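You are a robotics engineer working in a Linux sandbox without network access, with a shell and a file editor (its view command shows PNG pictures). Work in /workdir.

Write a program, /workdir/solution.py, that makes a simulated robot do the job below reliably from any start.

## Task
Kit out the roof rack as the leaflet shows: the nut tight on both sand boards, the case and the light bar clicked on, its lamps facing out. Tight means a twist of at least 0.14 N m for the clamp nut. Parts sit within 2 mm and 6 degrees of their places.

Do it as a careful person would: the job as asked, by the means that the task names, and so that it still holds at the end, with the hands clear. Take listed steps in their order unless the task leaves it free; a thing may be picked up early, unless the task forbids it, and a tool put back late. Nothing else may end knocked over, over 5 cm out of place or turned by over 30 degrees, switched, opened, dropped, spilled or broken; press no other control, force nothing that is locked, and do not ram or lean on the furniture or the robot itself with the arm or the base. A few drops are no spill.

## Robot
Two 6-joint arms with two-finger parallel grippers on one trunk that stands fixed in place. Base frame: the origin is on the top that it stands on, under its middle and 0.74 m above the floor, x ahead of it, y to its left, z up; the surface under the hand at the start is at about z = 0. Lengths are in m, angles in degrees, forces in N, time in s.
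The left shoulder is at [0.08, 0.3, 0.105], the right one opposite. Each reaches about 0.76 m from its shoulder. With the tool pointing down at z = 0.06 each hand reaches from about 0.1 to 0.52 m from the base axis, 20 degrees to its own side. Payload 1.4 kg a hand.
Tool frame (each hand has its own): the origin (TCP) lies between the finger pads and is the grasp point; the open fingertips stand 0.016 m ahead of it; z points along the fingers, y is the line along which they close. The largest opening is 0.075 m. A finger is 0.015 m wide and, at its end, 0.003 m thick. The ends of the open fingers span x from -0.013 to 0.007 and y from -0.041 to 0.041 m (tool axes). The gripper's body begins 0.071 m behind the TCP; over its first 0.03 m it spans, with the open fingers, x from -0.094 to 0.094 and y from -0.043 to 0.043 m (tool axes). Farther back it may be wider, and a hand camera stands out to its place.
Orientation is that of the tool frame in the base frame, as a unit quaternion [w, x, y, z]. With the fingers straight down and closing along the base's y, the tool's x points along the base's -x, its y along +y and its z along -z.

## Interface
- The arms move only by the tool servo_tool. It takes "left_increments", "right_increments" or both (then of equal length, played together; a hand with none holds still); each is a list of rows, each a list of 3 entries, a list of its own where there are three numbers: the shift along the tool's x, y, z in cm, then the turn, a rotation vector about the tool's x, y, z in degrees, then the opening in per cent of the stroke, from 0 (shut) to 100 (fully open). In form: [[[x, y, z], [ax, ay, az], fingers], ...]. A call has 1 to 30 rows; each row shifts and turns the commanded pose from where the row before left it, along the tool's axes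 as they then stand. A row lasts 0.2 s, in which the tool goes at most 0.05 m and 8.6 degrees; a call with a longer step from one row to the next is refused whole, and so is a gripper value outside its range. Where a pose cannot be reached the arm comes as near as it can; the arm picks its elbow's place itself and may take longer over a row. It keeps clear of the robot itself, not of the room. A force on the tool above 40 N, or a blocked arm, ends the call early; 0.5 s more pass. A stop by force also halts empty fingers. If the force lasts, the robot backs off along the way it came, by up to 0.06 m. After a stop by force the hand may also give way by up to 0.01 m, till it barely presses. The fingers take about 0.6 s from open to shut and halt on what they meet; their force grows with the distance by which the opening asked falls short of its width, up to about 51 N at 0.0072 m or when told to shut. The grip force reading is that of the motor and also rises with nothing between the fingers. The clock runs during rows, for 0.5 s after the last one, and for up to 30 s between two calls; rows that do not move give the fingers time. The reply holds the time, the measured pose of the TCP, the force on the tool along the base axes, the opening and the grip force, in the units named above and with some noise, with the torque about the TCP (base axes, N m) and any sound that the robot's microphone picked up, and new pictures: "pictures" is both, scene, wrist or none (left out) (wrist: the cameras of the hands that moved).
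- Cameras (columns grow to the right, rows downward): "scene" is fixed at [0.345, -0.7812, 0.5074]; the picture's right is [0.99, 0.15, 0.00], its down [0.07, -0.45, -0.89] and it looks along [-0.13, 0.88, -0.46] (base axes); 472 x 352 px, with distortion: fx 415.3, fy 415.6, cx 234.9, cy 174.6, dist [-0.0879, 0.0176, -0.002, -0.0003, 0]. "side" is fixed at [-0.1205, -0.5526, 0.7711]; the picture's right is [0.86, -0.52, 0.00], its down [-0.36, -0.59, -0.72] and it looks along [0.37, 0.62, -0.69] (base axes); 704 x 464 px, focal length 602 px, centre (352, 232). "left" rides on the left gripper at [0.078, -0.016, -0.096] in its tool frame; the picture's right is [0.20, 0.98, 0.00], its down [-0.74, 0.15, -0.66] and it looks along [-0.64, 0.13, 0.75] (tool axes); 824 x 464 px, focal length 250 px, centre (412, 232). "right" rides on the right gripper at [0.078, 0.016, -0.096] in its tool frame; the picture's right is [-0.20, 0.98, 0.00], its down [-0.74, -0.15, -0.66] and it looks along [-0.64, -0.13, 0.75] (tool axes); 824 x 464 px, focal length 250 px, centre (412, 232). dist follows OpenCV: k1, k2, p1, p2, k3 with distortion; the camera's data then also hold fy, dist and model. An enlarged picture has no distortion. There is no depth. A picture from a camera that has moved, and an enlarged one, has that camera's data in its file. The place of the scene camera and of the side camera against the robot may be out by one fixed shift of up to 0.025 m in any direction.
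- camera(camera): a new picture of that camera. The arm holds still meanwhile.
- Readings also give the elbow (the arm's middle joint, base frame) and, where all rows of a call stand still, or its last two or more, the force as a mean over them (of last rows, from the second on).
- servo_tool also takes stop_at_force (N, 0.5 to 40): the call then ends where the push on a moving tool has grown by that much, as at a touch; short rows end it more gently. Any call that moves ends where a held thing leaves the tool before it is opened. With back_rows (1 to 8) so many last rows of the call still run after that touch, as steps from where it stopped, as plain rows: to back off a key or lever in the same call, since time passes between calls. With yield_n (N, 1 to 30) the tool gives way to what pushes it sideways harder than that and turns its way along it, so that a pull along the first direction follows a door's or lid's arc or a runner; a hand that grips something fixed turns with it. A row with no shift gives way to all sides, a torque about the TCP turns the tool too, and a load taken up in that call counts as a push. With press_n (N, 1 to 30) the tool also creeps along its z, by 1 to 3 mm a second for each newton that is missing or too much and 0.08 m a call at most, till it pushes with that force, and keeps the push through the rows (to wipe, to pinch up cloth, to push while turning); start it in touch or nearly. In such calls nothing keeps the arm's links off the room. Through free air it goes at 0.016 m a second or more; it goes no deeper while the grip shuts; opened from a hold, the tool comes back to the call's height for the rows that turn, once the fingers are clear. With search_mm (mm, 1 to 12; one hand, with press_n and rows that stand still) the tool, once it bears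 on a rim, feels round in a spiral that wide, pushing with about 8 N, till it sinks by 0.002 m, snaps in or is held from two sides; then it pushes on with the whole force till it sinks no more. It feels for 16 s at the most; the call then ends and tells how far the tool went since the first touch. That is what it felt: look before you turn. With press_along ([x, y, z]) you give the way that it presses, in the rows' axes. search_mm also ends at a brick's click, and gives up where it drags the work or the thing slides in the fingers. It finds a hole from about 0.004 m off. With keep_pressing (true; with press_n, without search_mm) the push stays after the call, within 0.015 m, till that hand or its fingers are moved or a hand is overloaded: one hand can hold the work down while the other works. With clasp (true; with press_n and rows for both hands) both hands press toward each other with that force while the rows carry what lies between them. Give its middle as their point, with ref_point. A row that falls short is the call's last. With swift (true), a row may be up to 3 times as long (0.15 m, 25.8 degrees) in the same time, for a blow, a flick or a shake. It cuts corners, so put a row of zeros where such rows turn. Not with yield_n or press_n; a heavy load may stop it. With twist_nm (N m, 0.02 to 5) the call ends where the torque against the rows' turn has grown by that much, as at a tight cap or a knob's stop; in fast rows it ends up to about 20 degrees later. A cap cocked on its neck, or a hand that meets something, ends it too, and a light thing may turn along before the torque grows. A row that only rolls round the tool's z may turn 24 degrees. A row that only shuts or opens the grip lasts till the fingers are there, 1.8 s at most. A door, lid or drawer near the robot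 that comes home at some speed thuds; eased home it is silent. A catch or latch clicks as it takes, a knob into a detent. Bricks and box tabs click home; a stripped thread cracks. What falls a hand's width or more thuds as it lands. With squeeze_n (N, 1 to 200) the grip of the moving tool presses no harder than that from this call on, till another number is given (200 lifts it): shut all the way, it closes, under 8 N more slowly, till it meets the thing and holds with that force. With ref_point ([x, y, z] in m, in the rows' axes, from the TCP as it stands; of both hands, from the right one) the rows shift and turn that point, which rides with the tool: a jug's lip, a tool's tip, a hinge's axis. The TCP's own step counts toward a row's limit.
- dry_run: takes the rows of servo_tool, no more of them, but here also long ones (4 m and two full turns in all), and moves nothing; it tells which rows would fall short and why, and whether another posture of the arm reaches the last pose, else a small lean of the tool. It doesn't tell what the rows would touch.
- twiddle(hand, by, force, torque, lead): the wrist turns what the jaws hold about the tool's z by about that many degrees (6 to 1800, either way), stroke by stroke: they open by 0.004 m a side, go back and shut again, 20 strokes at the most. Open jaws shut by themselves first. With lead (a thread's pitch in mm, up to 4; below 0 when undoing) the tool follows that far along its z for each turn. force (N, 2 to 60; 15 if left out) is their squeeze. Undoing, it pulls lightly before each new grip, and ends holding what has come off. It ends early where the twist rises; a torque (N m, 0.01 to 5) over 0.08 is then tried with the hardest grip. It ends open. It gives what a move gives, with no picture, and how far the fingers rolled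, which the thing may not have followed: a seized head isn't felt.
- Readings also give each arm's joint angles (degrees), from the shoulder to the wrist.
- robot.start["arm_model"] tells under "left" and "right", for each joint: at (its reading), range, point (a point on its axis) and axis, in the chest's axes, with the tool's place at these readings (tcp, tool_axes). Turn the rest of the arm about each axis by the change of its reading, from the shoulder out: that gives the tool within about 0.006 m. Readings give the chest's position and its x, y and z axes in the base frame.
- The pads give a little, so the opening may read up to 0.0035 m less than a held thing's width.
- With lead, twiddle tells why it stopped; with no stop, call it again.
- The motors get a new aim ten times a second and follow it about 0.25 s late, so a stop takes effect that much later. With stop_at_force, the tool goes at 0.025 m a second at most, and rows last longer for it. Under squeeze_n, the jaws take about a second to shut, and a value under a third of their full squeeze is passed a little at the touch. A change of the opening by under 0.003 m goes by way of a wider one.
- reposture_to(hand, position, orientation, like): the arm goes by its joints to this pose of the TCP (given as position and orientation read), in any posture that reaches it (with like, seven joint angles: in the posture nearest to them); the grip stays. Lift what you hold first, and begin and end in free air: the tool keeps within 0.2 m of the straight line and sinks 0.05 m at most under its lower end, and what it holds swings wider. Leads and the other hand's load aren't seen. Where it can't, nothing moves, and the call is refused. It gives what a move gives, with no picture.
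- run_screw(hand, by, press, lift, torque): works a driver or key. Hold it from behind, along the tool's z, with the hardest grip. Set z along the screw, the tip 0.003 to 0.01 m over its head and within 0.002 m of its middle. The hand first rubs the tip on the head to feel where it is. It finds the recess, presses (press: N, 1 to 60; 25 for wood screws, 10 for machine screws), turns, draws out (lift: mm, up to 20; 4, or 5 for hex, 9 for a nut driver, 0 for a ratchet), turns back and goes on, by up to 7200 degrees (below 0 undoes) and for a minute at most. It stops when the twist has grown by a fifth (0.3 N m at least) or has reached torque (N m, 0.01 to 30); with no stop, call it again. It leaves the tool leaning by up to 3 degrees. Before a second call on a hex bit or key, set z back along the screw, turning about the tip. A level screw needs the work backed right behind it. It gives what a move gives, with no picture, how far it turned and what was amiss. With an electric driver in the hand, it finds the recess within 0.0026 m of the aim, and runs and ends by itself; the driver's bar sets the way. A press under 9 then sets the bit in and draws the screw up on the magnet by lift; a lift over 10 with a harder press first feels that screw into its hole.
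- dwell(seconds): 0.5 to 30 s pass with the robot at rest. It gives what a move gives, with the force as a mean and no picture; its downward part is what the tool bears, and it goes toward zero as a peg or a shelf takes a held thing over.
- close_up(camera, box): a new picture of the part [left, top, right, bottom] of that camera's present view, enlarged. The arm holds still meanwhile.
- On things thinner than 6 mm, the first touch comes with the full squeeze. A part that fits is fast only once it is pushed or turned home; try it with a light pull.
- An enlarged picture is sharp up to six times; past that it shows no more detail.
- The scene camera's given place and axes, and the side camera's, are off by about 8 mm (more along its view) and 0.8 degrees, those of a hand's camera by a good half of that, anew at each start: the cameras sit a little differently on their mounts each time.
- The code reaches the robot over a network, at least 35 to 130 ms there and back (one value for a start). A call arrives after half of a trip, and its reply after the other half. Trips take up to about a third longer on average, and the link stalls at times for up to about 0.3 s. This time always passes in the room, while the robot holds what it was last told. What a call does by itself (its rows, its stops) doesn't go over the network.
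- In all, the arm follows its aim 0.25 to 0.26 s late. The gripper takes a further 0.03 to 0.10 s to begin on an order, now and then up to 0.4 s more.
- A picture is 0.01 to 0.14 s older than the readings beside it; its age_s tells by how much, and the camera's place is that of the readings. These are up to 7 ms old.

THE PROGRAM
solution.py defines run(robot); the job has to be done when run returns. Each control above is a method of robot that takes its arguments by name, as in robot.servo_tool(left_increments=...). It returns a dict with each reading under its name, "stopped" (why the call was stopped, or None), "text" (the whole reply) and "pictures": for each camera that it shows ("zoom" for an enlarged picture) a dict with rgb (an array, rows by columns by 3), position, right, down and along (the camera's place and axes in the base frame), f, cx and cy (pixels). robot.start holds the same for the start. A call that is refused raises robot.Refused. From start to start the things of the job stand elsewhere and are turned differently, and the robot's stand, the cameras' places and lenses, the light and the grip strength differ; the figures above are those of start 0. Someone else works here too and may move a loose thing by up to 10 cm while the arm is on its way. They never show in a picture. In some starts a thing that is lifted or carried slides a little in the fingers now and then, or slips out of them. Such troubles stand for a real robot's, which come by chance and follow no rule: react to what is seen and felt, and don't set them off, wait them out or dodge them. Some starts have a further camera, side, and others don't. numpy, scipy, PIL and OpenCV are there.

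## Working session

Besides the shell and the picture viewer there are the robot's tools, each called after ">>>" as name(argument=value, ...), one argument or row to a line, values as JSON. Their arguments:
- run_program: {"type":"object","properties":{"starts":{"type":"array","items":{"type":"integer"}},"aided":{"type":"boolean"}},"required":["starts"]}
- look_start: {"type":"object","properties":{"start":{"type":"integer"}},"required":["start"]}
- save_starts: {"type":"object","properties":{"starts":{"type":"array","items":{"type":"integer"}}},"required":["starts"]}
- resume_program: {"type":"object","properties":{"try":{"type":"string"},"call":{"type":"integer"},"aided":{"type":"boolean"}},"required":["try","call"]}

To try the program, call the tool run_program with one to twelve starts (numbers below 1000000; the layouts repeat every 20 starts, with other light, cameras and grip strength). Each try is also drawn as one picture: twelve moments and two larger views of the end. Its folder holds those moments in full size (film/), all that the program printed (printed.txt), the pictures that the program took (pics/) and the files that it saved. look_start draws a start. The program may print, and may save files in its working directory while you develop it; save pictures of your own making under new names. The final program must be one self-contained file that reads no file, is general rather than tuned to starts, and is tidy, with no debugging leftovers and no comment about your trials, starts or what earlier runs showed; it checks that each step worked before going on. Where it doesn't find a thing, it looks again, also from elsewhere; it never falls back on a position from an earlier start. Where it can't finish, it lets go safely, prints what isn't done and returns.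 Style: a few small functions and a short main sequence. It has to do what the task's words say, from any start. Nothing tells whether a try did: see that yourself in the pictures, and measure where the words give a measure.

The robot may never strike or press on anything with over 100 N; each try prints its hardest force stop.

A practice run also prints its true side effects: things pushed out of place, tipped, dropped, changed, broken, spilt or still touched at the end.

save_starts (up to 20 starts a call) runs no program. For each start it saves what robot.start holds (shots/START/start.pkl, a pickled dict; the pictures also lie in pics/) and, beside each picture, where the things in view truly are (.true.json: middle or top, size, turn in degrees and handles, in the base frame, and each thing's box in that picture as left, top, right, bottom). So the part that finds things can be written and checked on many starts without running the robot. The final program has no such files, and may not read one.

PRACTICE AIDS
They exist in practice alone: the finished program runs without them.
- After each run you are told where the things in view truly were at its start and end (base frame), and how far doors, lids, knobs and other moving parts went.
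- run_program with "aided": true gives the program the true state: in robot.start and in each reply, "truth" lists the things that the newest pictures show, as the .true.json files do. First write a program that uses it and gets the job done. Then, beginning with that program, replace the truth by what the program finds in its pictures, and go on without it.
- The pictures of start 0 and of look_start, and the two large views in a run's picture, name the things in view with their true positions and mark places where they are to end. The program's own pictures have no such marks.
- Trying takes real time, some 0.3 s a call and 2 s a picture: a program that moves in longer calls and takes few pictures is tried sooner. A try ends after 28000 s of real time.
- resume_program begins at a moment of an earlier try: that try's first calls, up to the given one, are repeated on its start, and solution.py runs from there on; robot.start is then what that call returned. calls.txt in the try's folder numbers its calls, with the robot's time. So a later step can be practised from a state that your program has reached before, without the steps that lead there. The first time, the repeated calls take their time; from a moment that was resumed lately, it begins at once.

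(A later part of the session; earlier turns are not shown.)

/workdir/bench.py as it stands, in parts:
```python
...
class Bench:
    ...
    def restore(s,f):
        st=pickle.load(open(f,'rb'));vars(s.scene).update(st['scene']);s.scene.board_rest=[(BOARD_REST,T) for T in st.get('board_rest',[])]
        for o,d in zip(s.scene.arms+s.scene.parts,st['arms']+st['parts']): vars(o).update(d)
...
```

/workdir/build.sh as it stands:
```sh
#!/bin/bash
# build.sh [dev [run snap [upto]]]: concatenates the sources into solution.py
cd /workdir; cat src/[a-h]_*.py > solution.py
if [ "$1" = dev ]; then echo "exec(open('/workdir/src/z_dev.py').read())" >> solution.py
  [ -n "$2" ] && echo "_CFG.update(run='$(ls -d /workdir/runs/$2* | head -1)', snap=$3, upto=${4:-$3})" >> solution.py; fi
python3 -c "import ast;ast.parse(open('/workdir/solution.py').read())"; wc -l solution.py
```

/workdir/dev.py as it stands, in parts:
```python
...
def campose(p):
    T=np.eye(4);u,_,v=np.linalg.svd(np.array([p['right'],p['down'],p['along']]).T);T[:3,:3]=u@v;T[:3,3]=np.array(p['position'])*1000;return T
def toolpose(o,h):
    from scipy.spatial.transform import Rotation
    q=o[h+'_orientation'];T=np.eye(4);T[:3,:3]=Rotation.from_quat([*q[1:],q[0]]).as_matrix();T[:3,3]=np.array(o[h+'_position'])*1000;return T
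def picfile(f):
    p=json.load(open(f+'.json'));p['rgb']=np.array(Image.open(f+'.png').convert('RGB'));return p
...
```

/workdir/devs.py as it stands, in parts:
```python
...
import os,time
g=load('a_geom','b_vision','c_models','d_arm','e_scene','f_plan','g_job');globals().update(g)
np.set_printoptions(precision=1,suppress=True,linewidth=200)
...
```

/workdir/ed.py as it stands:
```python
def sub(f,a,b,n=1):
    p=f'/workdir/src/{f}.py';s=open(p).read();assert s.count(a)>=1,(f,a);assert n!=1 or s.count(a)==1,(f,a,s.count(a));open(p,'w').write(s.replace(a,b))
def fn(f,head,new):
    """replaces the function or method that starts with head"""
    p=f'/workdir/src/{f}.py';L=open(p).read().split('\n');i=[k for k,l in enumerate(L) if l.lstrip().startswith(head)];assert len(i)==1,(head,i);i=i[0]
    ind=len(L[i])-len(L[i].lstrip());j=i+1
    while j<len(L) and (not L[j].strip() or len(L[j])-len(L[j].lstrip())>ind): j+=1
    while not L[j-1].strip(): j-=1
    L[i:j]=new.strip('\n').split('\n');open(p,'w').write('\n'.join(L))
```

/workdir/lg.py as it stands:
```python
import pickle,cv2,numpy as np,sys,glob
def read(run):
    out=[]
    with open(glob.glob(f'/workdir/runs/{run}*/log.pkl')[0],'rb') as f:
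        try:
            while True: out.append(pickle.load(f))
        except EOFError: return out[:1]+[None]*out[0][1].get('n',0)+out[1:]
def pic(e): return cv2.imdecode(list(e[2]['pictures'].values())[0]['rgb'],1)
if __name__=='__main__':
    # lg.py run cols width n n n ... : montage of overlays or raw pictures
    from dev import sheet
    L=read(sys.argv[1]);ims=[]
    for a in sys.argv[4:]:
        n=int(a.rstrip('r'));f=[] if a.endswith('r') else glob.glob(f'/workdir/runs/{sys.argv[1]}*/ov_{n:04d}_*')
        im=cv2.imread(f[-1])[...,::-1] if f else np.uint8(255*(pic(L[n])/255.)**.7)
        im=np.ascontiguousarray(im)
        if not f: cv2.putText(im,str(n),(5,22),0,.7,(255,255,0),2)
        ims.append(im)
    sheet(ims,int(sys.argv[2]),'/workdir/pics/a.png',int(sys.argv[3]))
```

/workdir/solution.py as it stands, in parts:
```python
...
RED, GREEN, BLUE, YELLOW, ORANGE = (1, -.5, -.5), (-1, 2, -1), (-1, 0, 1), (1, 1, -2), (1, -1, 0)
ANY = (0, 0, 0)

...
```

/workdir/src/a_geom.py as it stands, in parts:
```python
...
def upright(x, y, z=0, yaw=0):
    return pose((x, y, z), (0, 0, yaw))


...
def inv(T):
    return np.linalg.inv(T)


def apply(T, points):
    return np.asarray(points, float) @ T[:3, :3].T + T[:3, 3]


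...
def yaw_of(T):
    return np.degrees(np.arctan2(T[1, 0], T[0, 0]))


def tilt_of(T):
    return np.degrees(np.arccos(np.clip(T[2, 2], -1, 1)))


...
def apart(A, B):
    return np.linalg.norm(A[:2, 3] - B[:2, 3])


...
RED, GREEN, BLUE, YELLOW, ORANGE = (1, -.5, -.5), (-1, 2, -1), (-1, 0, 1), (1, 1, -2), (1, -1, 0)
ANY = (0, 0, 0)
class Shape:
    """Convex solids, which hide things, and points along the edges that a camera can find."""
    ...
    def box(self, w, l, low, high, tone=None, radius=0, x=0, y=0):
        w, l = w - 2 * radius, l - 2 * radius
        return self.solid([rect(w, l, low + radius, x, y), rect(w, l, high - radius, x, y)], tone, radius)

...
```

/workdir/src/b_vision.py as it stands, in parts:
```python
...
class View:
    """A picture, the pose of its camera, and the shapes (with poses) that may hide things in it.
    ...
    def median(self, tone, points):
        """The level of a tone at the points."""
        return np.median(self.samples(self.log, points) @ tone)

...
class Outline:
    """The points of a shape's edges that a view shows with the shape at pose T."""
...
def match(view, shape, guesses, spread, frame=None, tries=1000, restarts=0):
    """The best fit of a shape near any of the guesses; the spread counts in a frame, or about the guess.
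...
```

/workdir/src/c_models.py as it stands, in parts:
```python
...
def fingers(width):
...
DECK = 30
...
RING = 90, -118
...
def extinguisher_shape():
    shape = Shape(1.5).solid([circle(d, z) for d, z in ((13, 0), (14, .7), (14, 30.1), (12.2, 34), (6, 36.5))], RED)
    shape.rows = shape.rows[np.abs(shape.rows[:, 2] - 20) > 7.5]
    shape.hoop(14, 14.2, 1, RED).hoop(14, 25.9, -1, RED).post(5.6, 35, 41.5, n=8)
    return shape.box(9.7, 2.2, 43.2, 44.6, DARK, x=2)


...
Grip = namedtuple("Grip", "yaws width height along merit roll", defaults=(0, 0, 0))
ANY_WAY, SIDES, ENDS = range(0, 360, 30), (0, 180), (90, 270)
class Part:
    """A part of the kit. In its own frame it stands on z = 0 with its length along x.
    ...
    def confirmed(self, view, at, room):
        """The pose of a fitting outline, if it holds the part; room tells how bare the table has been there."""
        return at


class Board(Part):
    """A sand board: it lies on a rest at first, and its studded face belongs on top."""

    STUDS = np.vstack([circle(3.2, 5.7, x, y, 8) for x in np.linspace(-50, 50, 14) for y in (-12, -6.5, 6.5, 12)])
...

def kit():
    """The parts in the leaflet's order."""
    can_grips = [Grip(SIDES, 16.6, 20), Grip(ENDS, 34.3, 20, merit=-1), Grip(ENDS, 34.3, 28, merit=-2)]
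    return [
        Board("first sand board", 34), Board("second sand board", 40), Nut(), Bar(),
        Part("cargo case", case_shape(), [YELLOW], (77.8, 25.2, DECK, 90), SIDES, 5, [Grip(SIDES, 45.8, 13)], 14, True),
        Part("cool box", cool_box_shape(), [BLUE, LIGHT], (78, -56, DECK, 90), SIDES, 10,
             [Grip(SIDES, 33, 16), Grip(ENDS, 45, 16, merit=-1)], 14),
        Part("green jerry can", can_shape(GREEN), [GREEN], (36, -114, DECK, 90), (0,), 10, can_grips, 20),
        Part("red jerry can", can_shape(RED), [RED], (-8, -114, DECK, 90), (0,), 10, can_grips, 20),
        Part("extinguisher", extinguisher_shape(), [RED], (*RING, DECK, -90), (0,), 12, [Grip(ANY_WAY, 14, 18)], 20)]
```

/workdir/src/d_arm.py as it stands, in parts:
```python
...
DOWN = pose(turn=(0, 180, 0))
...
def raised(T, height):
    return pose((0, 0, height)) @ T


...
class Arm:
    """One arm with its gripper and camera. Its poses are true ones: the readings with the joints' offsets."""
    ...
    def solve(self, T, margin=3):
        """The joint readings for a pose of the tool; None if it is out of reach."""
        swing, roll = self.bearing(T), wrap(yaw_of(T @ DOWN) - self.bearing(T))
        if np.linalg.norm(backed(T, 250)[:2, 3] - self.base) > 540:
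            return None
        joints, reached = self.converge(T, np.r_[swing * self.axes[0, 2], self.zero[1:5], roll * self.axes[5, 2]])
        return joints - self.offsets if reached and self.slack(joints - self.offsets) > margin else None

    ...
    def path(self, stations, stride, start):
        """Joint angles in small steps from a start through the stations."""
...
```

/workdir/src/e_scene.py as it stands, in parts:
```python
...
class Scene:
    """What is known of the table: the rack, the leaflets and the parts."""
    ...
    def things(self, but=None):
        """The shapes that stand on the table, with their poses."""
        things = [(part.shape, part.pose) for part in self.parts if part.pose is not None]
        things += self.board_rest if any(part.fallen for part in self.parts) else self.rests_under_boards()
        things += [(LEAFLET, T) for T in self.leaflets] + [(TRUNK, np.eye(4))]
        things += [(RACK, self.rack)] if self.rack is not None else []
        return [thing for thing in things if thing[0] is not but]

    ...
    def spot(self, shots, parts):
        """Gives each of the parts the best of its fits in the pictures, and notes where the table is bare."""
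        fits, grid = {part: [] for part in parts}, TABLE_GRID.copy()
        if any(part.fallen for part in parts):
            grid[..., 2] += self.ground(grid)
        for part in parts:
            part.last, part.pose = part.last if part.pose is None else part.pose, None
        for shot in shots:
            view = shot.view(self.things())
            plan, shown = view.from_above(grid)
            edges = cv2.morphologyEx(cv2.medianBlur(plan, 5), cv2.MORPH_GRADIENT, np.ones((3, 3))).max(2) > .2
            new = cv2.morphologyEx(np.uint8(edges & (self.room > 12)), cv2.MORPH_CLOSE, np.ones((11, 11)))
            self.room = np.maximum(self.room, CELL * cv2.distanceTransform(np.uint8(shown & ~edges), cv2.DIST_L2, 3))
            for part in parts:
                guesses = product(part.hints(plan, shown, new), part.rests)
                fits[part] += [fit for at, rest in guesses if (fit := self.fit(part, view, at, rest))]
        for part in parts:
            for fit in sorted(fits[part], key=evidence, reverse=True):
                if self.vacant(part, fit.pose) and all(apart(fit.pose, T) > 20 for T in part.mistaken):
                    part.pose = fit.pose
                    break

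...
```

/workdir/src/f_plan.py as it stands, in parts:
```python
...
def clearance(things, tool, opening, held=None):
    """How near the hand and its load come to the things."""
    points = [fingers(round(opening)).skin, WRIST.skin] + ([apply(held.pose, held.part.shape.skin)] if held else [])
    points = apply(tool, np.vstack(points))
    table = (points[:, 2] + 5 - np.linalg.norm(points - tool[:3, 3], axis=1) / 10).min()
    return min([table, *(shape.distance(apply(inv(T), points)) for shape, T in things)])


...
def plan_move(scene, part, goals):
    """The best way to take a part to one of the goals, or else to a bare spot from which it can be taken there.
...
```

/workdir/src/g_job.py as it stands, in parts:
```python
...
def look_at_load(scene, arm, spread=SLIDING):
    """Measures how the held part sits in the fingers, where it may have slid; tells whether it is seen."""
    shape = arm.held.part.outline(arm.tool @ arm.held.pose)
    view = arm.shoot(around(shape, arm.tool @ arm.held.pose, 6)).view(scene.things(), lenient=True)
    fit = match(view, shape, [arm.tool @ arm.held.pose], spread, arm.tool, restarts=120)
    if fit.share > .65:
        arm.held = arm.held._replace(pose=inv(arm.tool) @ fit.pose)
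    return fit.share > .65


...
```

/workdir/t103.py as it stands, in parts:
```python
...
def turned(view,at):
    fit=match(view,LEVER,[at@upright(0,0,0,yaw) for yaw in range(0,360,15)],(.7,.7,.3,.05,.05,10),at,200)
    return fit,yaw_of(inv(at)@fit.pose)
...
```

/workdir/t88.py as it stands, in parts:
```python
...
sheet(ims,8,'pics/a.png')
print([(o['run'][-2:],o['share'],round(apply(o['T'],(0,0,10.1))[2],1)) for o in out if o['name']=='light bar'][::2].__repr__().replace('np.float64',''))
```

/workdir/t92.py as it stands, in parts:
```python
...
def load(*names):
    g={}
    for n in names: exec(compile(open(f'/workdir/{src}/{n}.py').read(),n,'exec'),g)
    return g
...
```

```bash
cd /workdir && cat > e41.py <<'E'
from ed import *
sub('c_models','''        """The pose of a fitting outline, if it holds the part; room tells how bare the table has been there."""
        return at
''','''        """The pose of a fitting outline, if it holds the part; room tells how bare the table has been there."""
        return at

    def refined(self, view, at):
        """The pose of a fitting outline, put right by what else an enlarged picture shows of the part."""
        return at
''')
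sub('c_models','''def kit():''','''class Extinguisher(Part):
    """The extinguisher: a round bottle, which may roll in the fingers. Only its lever tells how it is turned."""

    LEVER = Shape(.5).box(9.7, 2.2, 43.2, 44.6, (-1.2, 0, 0), x=2)

    def __init__(self):
        grips = [Grip(ANY_WAY, 14, 18)]
        super().__init__("extinguisher", extinguisher_shape(), [RED], (*RING, DECK, -90), (0,), 12, grips, 20)

    def refined(self, view, at):
        guesses = [at @ upright(0, 0, 0, yaw) for yaw in range(-60, 61, 15)]
        fit = match(view, self.LEVER, guesses, (.7, .7, .3, .05, .05, 10), at, 200)
        turn = yaw_of(inv(at) @ fit.pose)
        return at @ upright(0, 0, 0, turn) if fit.share > .8 and fit.seen > .6 and abs(turn) > 2.5 else at


def kit():''')
sub('c_models','''        Part("extinguisher", extinguisher_shape(), [RED], (*RING, DECK, -90), (0,), 12, [Grip(ANY_WAY, 14, 18)], 20)]''','''        Extinguisher()]''')
sub('g_job','''            part.pose = fit.pose
            return view''','''            part.pose = part.refined(view, fit.pose)
            return view''')
sub('g_job','''arm.held._replace(pose=inv(arm.tool) @ fit.pose)''','''arm.held._replace(pose=inv(arm.tool) @ arm.held.part.refined(view, fit.pose))''')
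E
python e41.py && cat > t104.py <<'E'
from devs import *
D=sorted(pickle.load(open('ext0.pkl','rb'))+pickle.load(open('ext1.pkl','rb')),key=lambda d:d[0])
P=kit()[-1];last=None;res=[]
for f,T,s in D:
    r=f.split('/')[1]
    if r!=last:
        last=r;side=[x for x in sorted(glob.glob(f'runs/{r}/pics/*.png'),key=lambda f:int(f.split('/')[-1].split('_')[0])) if 'zoom' not in x][-1].split('_')[-1][:-4]
        st=pickle.load(open('shots/0/start.pkl','rb'));given=inv(toolpose(st,side))@campose(st['pictures'][side])
        given[:3,3]=(78.2,16.2 if side=='right' else -16.2,-96.3)
        seen=match(View(picfile(f'runs/{r}/pics/000_{side}'),given),fingers(75),[np.eye(4)],(5,4,5,.4,.4,.4),np.eye(4));mount=inv(seen.pose)@given
    p=picfile(f);v=View(p,campose(p),[],True);tool=v.camera@inv(mount)
    fit=match(v,P.LEVER,[T@upright(0,0,0,y) for y in range(0,360,15)],(.7,.7,.3,.05,.05,10),T,200);A=T@upright(0,0,0,yaw_of(inv(T)@fit.pose))
    if '123/pics/715' in f: A=A@upright(0,0,0,180)
    held=np.linalg.norm(apply(inv(tool)@A,(0,0,24))-(0,0,10))<12
    v=View(p,campose(p),[(fingers(13 if held else 36),tool)],True)
    e=[yaw_of(inv(A)@P.refined(v,A@upright(0,0,0,d))) for d in (0,-25,-12,6,18,40)]
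    res.append(e)
    if np.abs(e).max()>3: print(f[5:],held,np.round(e),round(Outline(v,P.LEVER,A).seen,2))
print(len(res),(np.abs(res)>3).sum(0))
E
cat > t105.py <<'E'
from bench import *
done=set()
for d in sorted(glob.glob('runs/0[23]*'),reverse=True):
    run=os.path.basename(d);l=int(run.split('start')[1])%20
    snaps=sorted(int(f.split('_')[-1][:-4]) for f in glob.glob(d+'/snap_*'))
    if l in done or not snaps or run[:3]=='037': continue
    st=pickle.load(open(f'{d}/snap_{snaps[0]}.pkl','rb'))
    if 'room' not in st['scene'] or any(p['done'] or p['pose'] is None for p in st['parts']): continue
    done.add(l)
    class R: start=pickle.load(open(f"/workdir/shots/{l}/start.pkl",'rb'))
    B=Bench.__new__(Bench);B.scene=sc=Scene([Arm(R,'right'),Arm(R,'left')]);B.restore(f'{d}/snap_{snaps[0]}.pkl')
    for part in sc.parts[:-1]: part.pose=sc.rack@part.place;part.done=True
    part=sc.parts[-1];p=plan_move(sc,part,[sc.rack@q for q in part.places]);th=sc.things(part.shape)
    print(l,round(tilt_of(p.goal@p.grasp@DOWN)),[(y,round(clearance(th,T,14),1),'' if p.arm.solve(T,.3) is not None and p.arm.solve(raised(T,16),.3) is not None else 'X') for y in (-25,-15,0,15,25) for T in [p.goal@upright(0,0,0,y)@p.grasp]])
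E
python t105.py | sed 's/np.float64//g' > /tmp/a5 & python t104.py; wait; cat /tmp/a5
```

```text
036_start100/pics/760_zoom True [-3.  5.  1. -2. -2. -1.] 0.71
036_start101/pics/730_zoom False [-5.  2.  1.  2. -3. -6.] 1.0
036_start104/pics/721_zoom False [ 0.  0. -0.  1. -0.  5.] 1.0
036_start105/pics/664_zoom True [4. 3. 3. 3. 3. 5.] 0.75
036_start105/pics/697_zoom False [ 0. -2. -2. -5. -2. -2.] 1.0
036_start111/pics/667_zoom True [  0. -25. -12.   6.  18.  40.] 1.0
036_start111/pics/676_zoom True [  0. -25. -12.   6.  18.  40.] 1.0
036_start111/pics/696_zoom False [  0. -25. -12.   6.  18.  40.] 1.0
038_start113/pics/675_zoom False [  0. -25. -12.   6.  18.  40.] 1.0
041_start114/pics/678_zoom True [ -0. -25. -12.   6.  18.  40.] 0.52
041_start114/pics/681_zoom True [  0. -25. -12.   6.  18.  40.] 0.56
041_start114/pics/689_zoom True [  0. -25. -12.   6.  18.  40.] 0.54
041_start120/pics/728_zoom True [-3. -2. -2. -1. -2. -4.] 0.71
041_start122/pics/638_zoom True [-0.  3.  3.  3.  3. -1.] 0.75
041_start122/pics/643_zoom True [  0. -25. -12.   6.  18.  40.] 0.62
041_start125/pics/647_zoom True [ -0. -25. -12.   6.  18.  -0.] 0.71
213 [ 2 12 10 12 11 12]
16 0 [(-25, (10.0), ''), (-15, (10.0), ''), (0, (10.0), ''), (15, (10.0), ''), (25, (10.0), '')]
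14 22 [(-25, (9.6), ''), (-15, (9.6), ''), (0, (9.6), ''), (15, (9.6), ''), (25, (9.6), '')]
13 0 [(-25, (10.0), ''), (-15, (10.0), ''), (0, (10.0), ''), (15, (10.0), ''), (25, (10.0), 'X')]
12 0 [(-25, (10.0), ''), (-15, (10.0), ''), (0, (9.6), ''), (15, (8.4), ''), (25, (8.6), 'X')]
10 12 [(-25, (9.7), ''), (-15, (9.7), ''), (0, (9.7), ''), (15, (9.7), ''), (25, (9.7), '')]
7 0 [(-25, (10.0), ''), (-15, (10.0), ''), (0, (10.0), ''), (15, (10.0), ''), (25, (10.0), '')]
5 12 [(-25, (9.7), ''), (-15, (9.7), ''), (0, (9.7), ''), (15, (9.7), ''), (25, (9.7), '')]
4 0 [(-25, (10.0), ''), (-15, (10.0), ''), (0, (10.0), ''), (15, (10.0), ''), (25, (10.0), '')]
3 12 [(-25, (9.7), ''), (-15, (9.7), ''), (0, (9.7), ''), (15, (9.7), ''), (25, (9.7), '')]
2 0 [(-25, (10.0), ''), (-15, (10.0), ''), (0, (10.0), ''), (15, (10.0), ''), (25, (10.0), '')]
8 0 [(-25, (10.0), ''), (-15, (10.0), ''), (0, (10.0), ''), (15, (10.0), ''), (25, (10.0), '')]
0 12 [(-25, (9.7), ''), (-15, (9.7), ''), (0, (9.7), ''), (15, (9.7), ''), (25, (9.7), '')]
19 0 [(-25, (10.0), ''), (-15, (10.0), ''), (0, (10.0), ''), (15, (10.0), 'X'), (25, (10.0), 'X')]
18 12 [(-25, (9.7), ''), (-15, (9.7), ''), (0, (9.4), ''), (15, (9.2), ''), (25, (9.5), '')]
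15 0 [(-25, (10.0), ''), (-15, (10.0), ''), (0, (10.0), ''), (15, (10.0), ''), (25, (10.0), '')]
17 0 [(-25, (10.0), ''), (-15, (10.0), ''), (0, (9.6), ''), (15, (8.4), 'X'), (25, (8.6), 'X')]
11 12 [(-25, (9.7), ''), (-15, (9.7), ''), (0, (9.7), ''), (15, (9.7), ''), (25, (9.7), '')]
9 0 [(-25, (10.0), ''), (-15, (10.0), ''), (0, (10.0), ''), (15, (10.0), ''), (25, (10.0), '')]
6 0 [(-25, (10.0), ''), (-15, (10.0), ''), (0, (10.0), ''), (15, (10.0), ''), (25, (10.0), '')]
1 0 [(-25, (10.0), ''), (-15, (10.0), ''), (0, (10.0), ''), (15, (10.0), ''), (25, (10.0), '')]
```

```bash
cd /workdir && cat > t106.py <<'E'
from devs import *
import sys
D=sorted(pickle.load(open('ext0.pkl','rb'))+pickle.load(open('ext1.pkl','rb')),key=lambda d:d[0])
P=kit()[-1];runs={}
for f,T,s in D: runs.setdefault(f.split('/')[1],[]).append((f,T))
def V(f,l=True): p=picfile(f);return View(p,campose(p),[],l)
def full(v,T): return T@upright(0,0,0,yaw_of(inv(T)@match(v,P.LEVER,[T@upright(0,0,0,y) for y in range(0,360,15)],(.7,.7,.3,.05,.05,10),T,200).pose))
items=[]
for r,L in runs.items():
    ref=np.median([yaw_of(full(V(f),T)) for f,T in L[:-1] if T[2,3]>20 and apart(T,L[-1][1])<15])
    f,T=L[-1];items.append((r,f,T@upright(0,0,0,ref-yaw_of(T))))
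cfgs=[((-1.2,0,0),True,(.7,.7,.3)),((-1.2,0,0),False,(.7,.7,.3)),(ANY,True,(.7,.7,.3)),((-1.2,0,0),True,(.35,.35,.2)),((-1.5,0,.7),True,(.7,.7,.3)),((-2.5,0,0),True,(.7,.7,.3)),(ANY,True,(.35,.35,.2)),((-2.5,0,1),True,(.5,.5,.3))][int(sys.argv[1])::2]
for tone,len_,sp in cfgs:
    S=Shape(.5).box(9.7,2.2,43.2,44.6,tone,x=2);E=[];Sh=[]
    for r,f,A in items:
        v=V(f,len_)
        for d in (0,2,-2,15):
            at=A@upright(0,0,0,d);fit=match(v,S,[at@upright(0,0,0,y) for y in range(-60,61,15)],(*sp,.05,.05,10),at,200);E.append(yaw_of(inv(A)@fit.pose));Sh.append(fit.share)
    E=np.array(E);Sh=np.array(Sh);print(tone,len_,sp,'n',(Sh>.75).sum(),'rms',np.sqrt(np.mean(E[Sh>.75]**2)).round(2),[(items[i//4][0][-3:],round(E[i]),round(float(Sh[i]),2)) for i in np.flatnonzero((np.abs(E)>4)&(Sh>.75))])
E
python t106.py 0 > /tmp/a6 & python t106.py 1; wait; cat /tmp/a6
```

```text
(-1.2, 0, 0) False (0.7, 0.7, 0.3) n 104 rms 1.49 []
(-1.2, 0, 0) True (0.35, 0.35, 0.2) n 104 rms 1.55 []
(-2.5, 0, 0) True (0.7, 0.7, 0.3) n 108 rms 1.5 []
(-2.5, 0, 1) True (0.5, 0.5, 0.3) n 106 rms 1.43 []
(-1.2, 0, 0) True (0.7, 0.7, 0.3) n 108 rms 1.52 []
(0, 0, 0) True (0.7, 0.7, 0.3) n 105 rms 1.51 [('104', 4, 0.85)]
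(-1.5, 0, 0.7) True (0.7, 0.7, 0.3) n 107 rms 1.54 []
(0, 0, 0) True (0.35, 0.35, 0.2) n 108 rms 1.53 []
```

```bash
cd /workdir && python - <<'E'
from ed import *
sub('c_models','fit.share > .8 and fit.seen > .6 and abs(turn) > 2.5','fit.share > .75 and fit.seen > .45 and abs(turn) > 2.5')
sub('c_models','44.6, (-1.2, 0, 0), x=2)','44.6, BLACK_ON_RED, x=2)')
import subprocess
f=subprocess.check_output("grep -l '^ANY = ' src/*.py",shell=True,text=True).strip()[4:-3]
sub(f,'ANY = (0, 0, 0)','BLACK_ON_RED, ANY = (-2, 0, 0), (0, 0, 0)')
E
python t104.py | tail -12; ./build.sh && wc -l solution.py && awk 'length>125' solution.py; diff solution.py old/solution_041.py; cp solution.py old/solution_042.py; cp -r src old/src_042
```

```text
036_start111/pics/667_zoom True [  0. -25. -12.   6.  18.  40.] 1.0
038_start113/pics/659_zoom True [-3. -0.  0. -0. -1. -3.] 1.0
041_start114/pics/678_zoom True [4. 5. 5. 2. 5. 3.] 0.52
041_start114/pics/681_zoom True [6. 4. 7. 6. 7. 5.] 0.56
041_start114/pics/689_zoom True [5. 4. 6. 1. 6. 5.] 0.54
041_start120/pics/728_zoom True [-3. -2. -2. -1. -2. -4.] 0.71
041_start122/pics/638_zoom True [-0.  3.  3.  3.  3. -1.] 0.75
041_start122/pics/643_zoom True [ -0. -25. -12.   6.  18.  40.] 0.63
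041_start124/pics/689_zoom True [-0.  0.  0.  0.  0.  3.] 1.0
041_start124/pics/695_zoom True [ 3.  3.  0.  0. -0. -1.] 1.0
041_start125/pics/647_zoom True [-0. -3. -4. -2. -4. -0.] 0.71
213 [ 5  8  8  6  8 10]
1661 solution.py
1661 solution.py
100c100
< BLACK_ON_RED, ANY = (-2, 0, 0), (0, 0, 0)
---
> ANY = (0, 0, 0)
623,626d622
<     def refined(self, view, at):
<         """The pose of a fitting outline, put right by what else an enlarged picture shows of the part."""
<         return at
< 
706,721d701
< class Extinguisher(Part):
<     """The extinguisher: a round bottle, which may roll in the fingers. Only its lever tells how it is turned."""
< 
<     LEVER = Shape(.5).box(9.7, 2.2, 43.2, 44.6, BLACK_ON_RED, x=2)
< 
<     def __init__(self):
<         grips = [Grip(ANY_WAY, 14, 18)]
<         super().__init__("extinguisher", extinguisher_shape(), [RED], (*RING, DECK, -90), (0,), 12, grips, 20)
< 
<     def refined(self, view, at):
<         guesses = [at @ upright(0, 0, 0, yaw) for yaw in range(-60, 61, 15)]
<         fit = match(view, self.LEVER, guesses, (.7, .7, .3, .05, .05, 10), at, 200)
<         turn = yaw_of(inv(at) @ fit.pose)
<         return at @ upright(0, 0, 0, turn) if fit.share > .75 and fit.seen > .45 and abs(turn) > 2.5 else at
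< 
< 
732c712
<         Extinguisher()]
---
>         Part("extinguisher", extinguisher_shape(), [RED], (*RING, DECK, -90), (0,), 12, [Grip(ANY_WAY, 14, 18)], 20)]
1384c1364
<             part.pose = part.refined(view, fit.pose)
---
>             part.pose = fit.pose
1441c1421
<         arm.held = arm.held._replace(pose=inv(arm.tool) @ arm.held.part.refined(view, fit.pose))
---
>         arm.held = arm.held._replace(pose=inv(arm.tool) @ fit.pose)
```

```bash
cd /workdir && python - <<'E'
from ed import *
sub('c_models','fit.share > .75 and fit.seen > .45 and abs(turn) > 2.5','fit.share > .75 and abs(turn) * fit.seen ** 2 > 3.5')
sub('c_models','''    def refined(self, view, at):
        guesses''','''    def refined(self, view, at):
        """Turns the pose as the lever points; the less of it is seen, the larger a turn must be to count."""
        guesses''')
E
python t104.py | tail -22; ./build.sh && wc -l solution.py && awk 'length>125' solution.py; cp solution.py old/solution_042.py; cp src/* old/src_042/
```

```text
036_start101/pics/730_zoom False [-4.  1. -4.  2. -4. -5.] 1.0
036_start102/pics/662_zoom True [ 0.  1.  1.  6.  1. -0.] 0.83
036_start104/pics/721_zoom False [ 0.  3. -0.  6. -0.  5.] 1.0
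036_start105/pics/664_zoom True [ 0. -0. -0.  6. -0.  0.] 0.75
036_start106/pics/708_zoom True [-0.  1.  1.  6.  1. -1.] 0.81
036_start111/pics/667_zoom True [  0. -25. -12.   6.  18.  40.] 1.0
038_start113/pics/659_zoom True [-0. -0.  0. -0. -1. -3.] 1.0
041_start114/pics/668_zoom False [-0.  1.  1.  6.  1.  0.] 0.75
041_start114/pics/678_zoom True [0. 5. 5. 6. 5. 3.] 0.52
041_start114/pics/681_zoom True [0. 4. 7. 6. 7. 5.] 0.56
041_start114/pics/689_zoom True [0. 4. 6. 6. 6. 5.] 0.54
041_start118/pics/692_zoom True [-0. -1. -1.  6. -1. -0.] 0.6
041_start118/pics/697_zoom True [ 0. -2. -2.  6. -2. -1.] 0.63
041_start118/pics/703_zoom True [ 0. -0. -1.  6. -1. -1.] 0.65
041_start120/pics/728_zoom True [-0. -2. -2. -1. -2. -4.] 0.71
041_start121/pics/687_zoom True [-0.  2.  2.  6.  2.  1.] 0.81
041_start122/pics/638_zoom True [-0.  3.  3.  6.  3. -1.] 0.75
041_start122/pics/643_zoom True [ -0. -25. -12.   6.  18.  40.] 0.63
041_start124/pics/689_zoom True [-0.  0.  0.  0.  0.  3.] 1.0
041_start124/pics/695_zoom True [ 0.  3.  0.  0. -0. -1.] 1.0
041_start125/pics/647_zoom True [-0. -3. -4. -2. -4. -0.] 0.71
213 [ 1  8  8 17  8 10]
1662 solution.py
1662 solution.py
```

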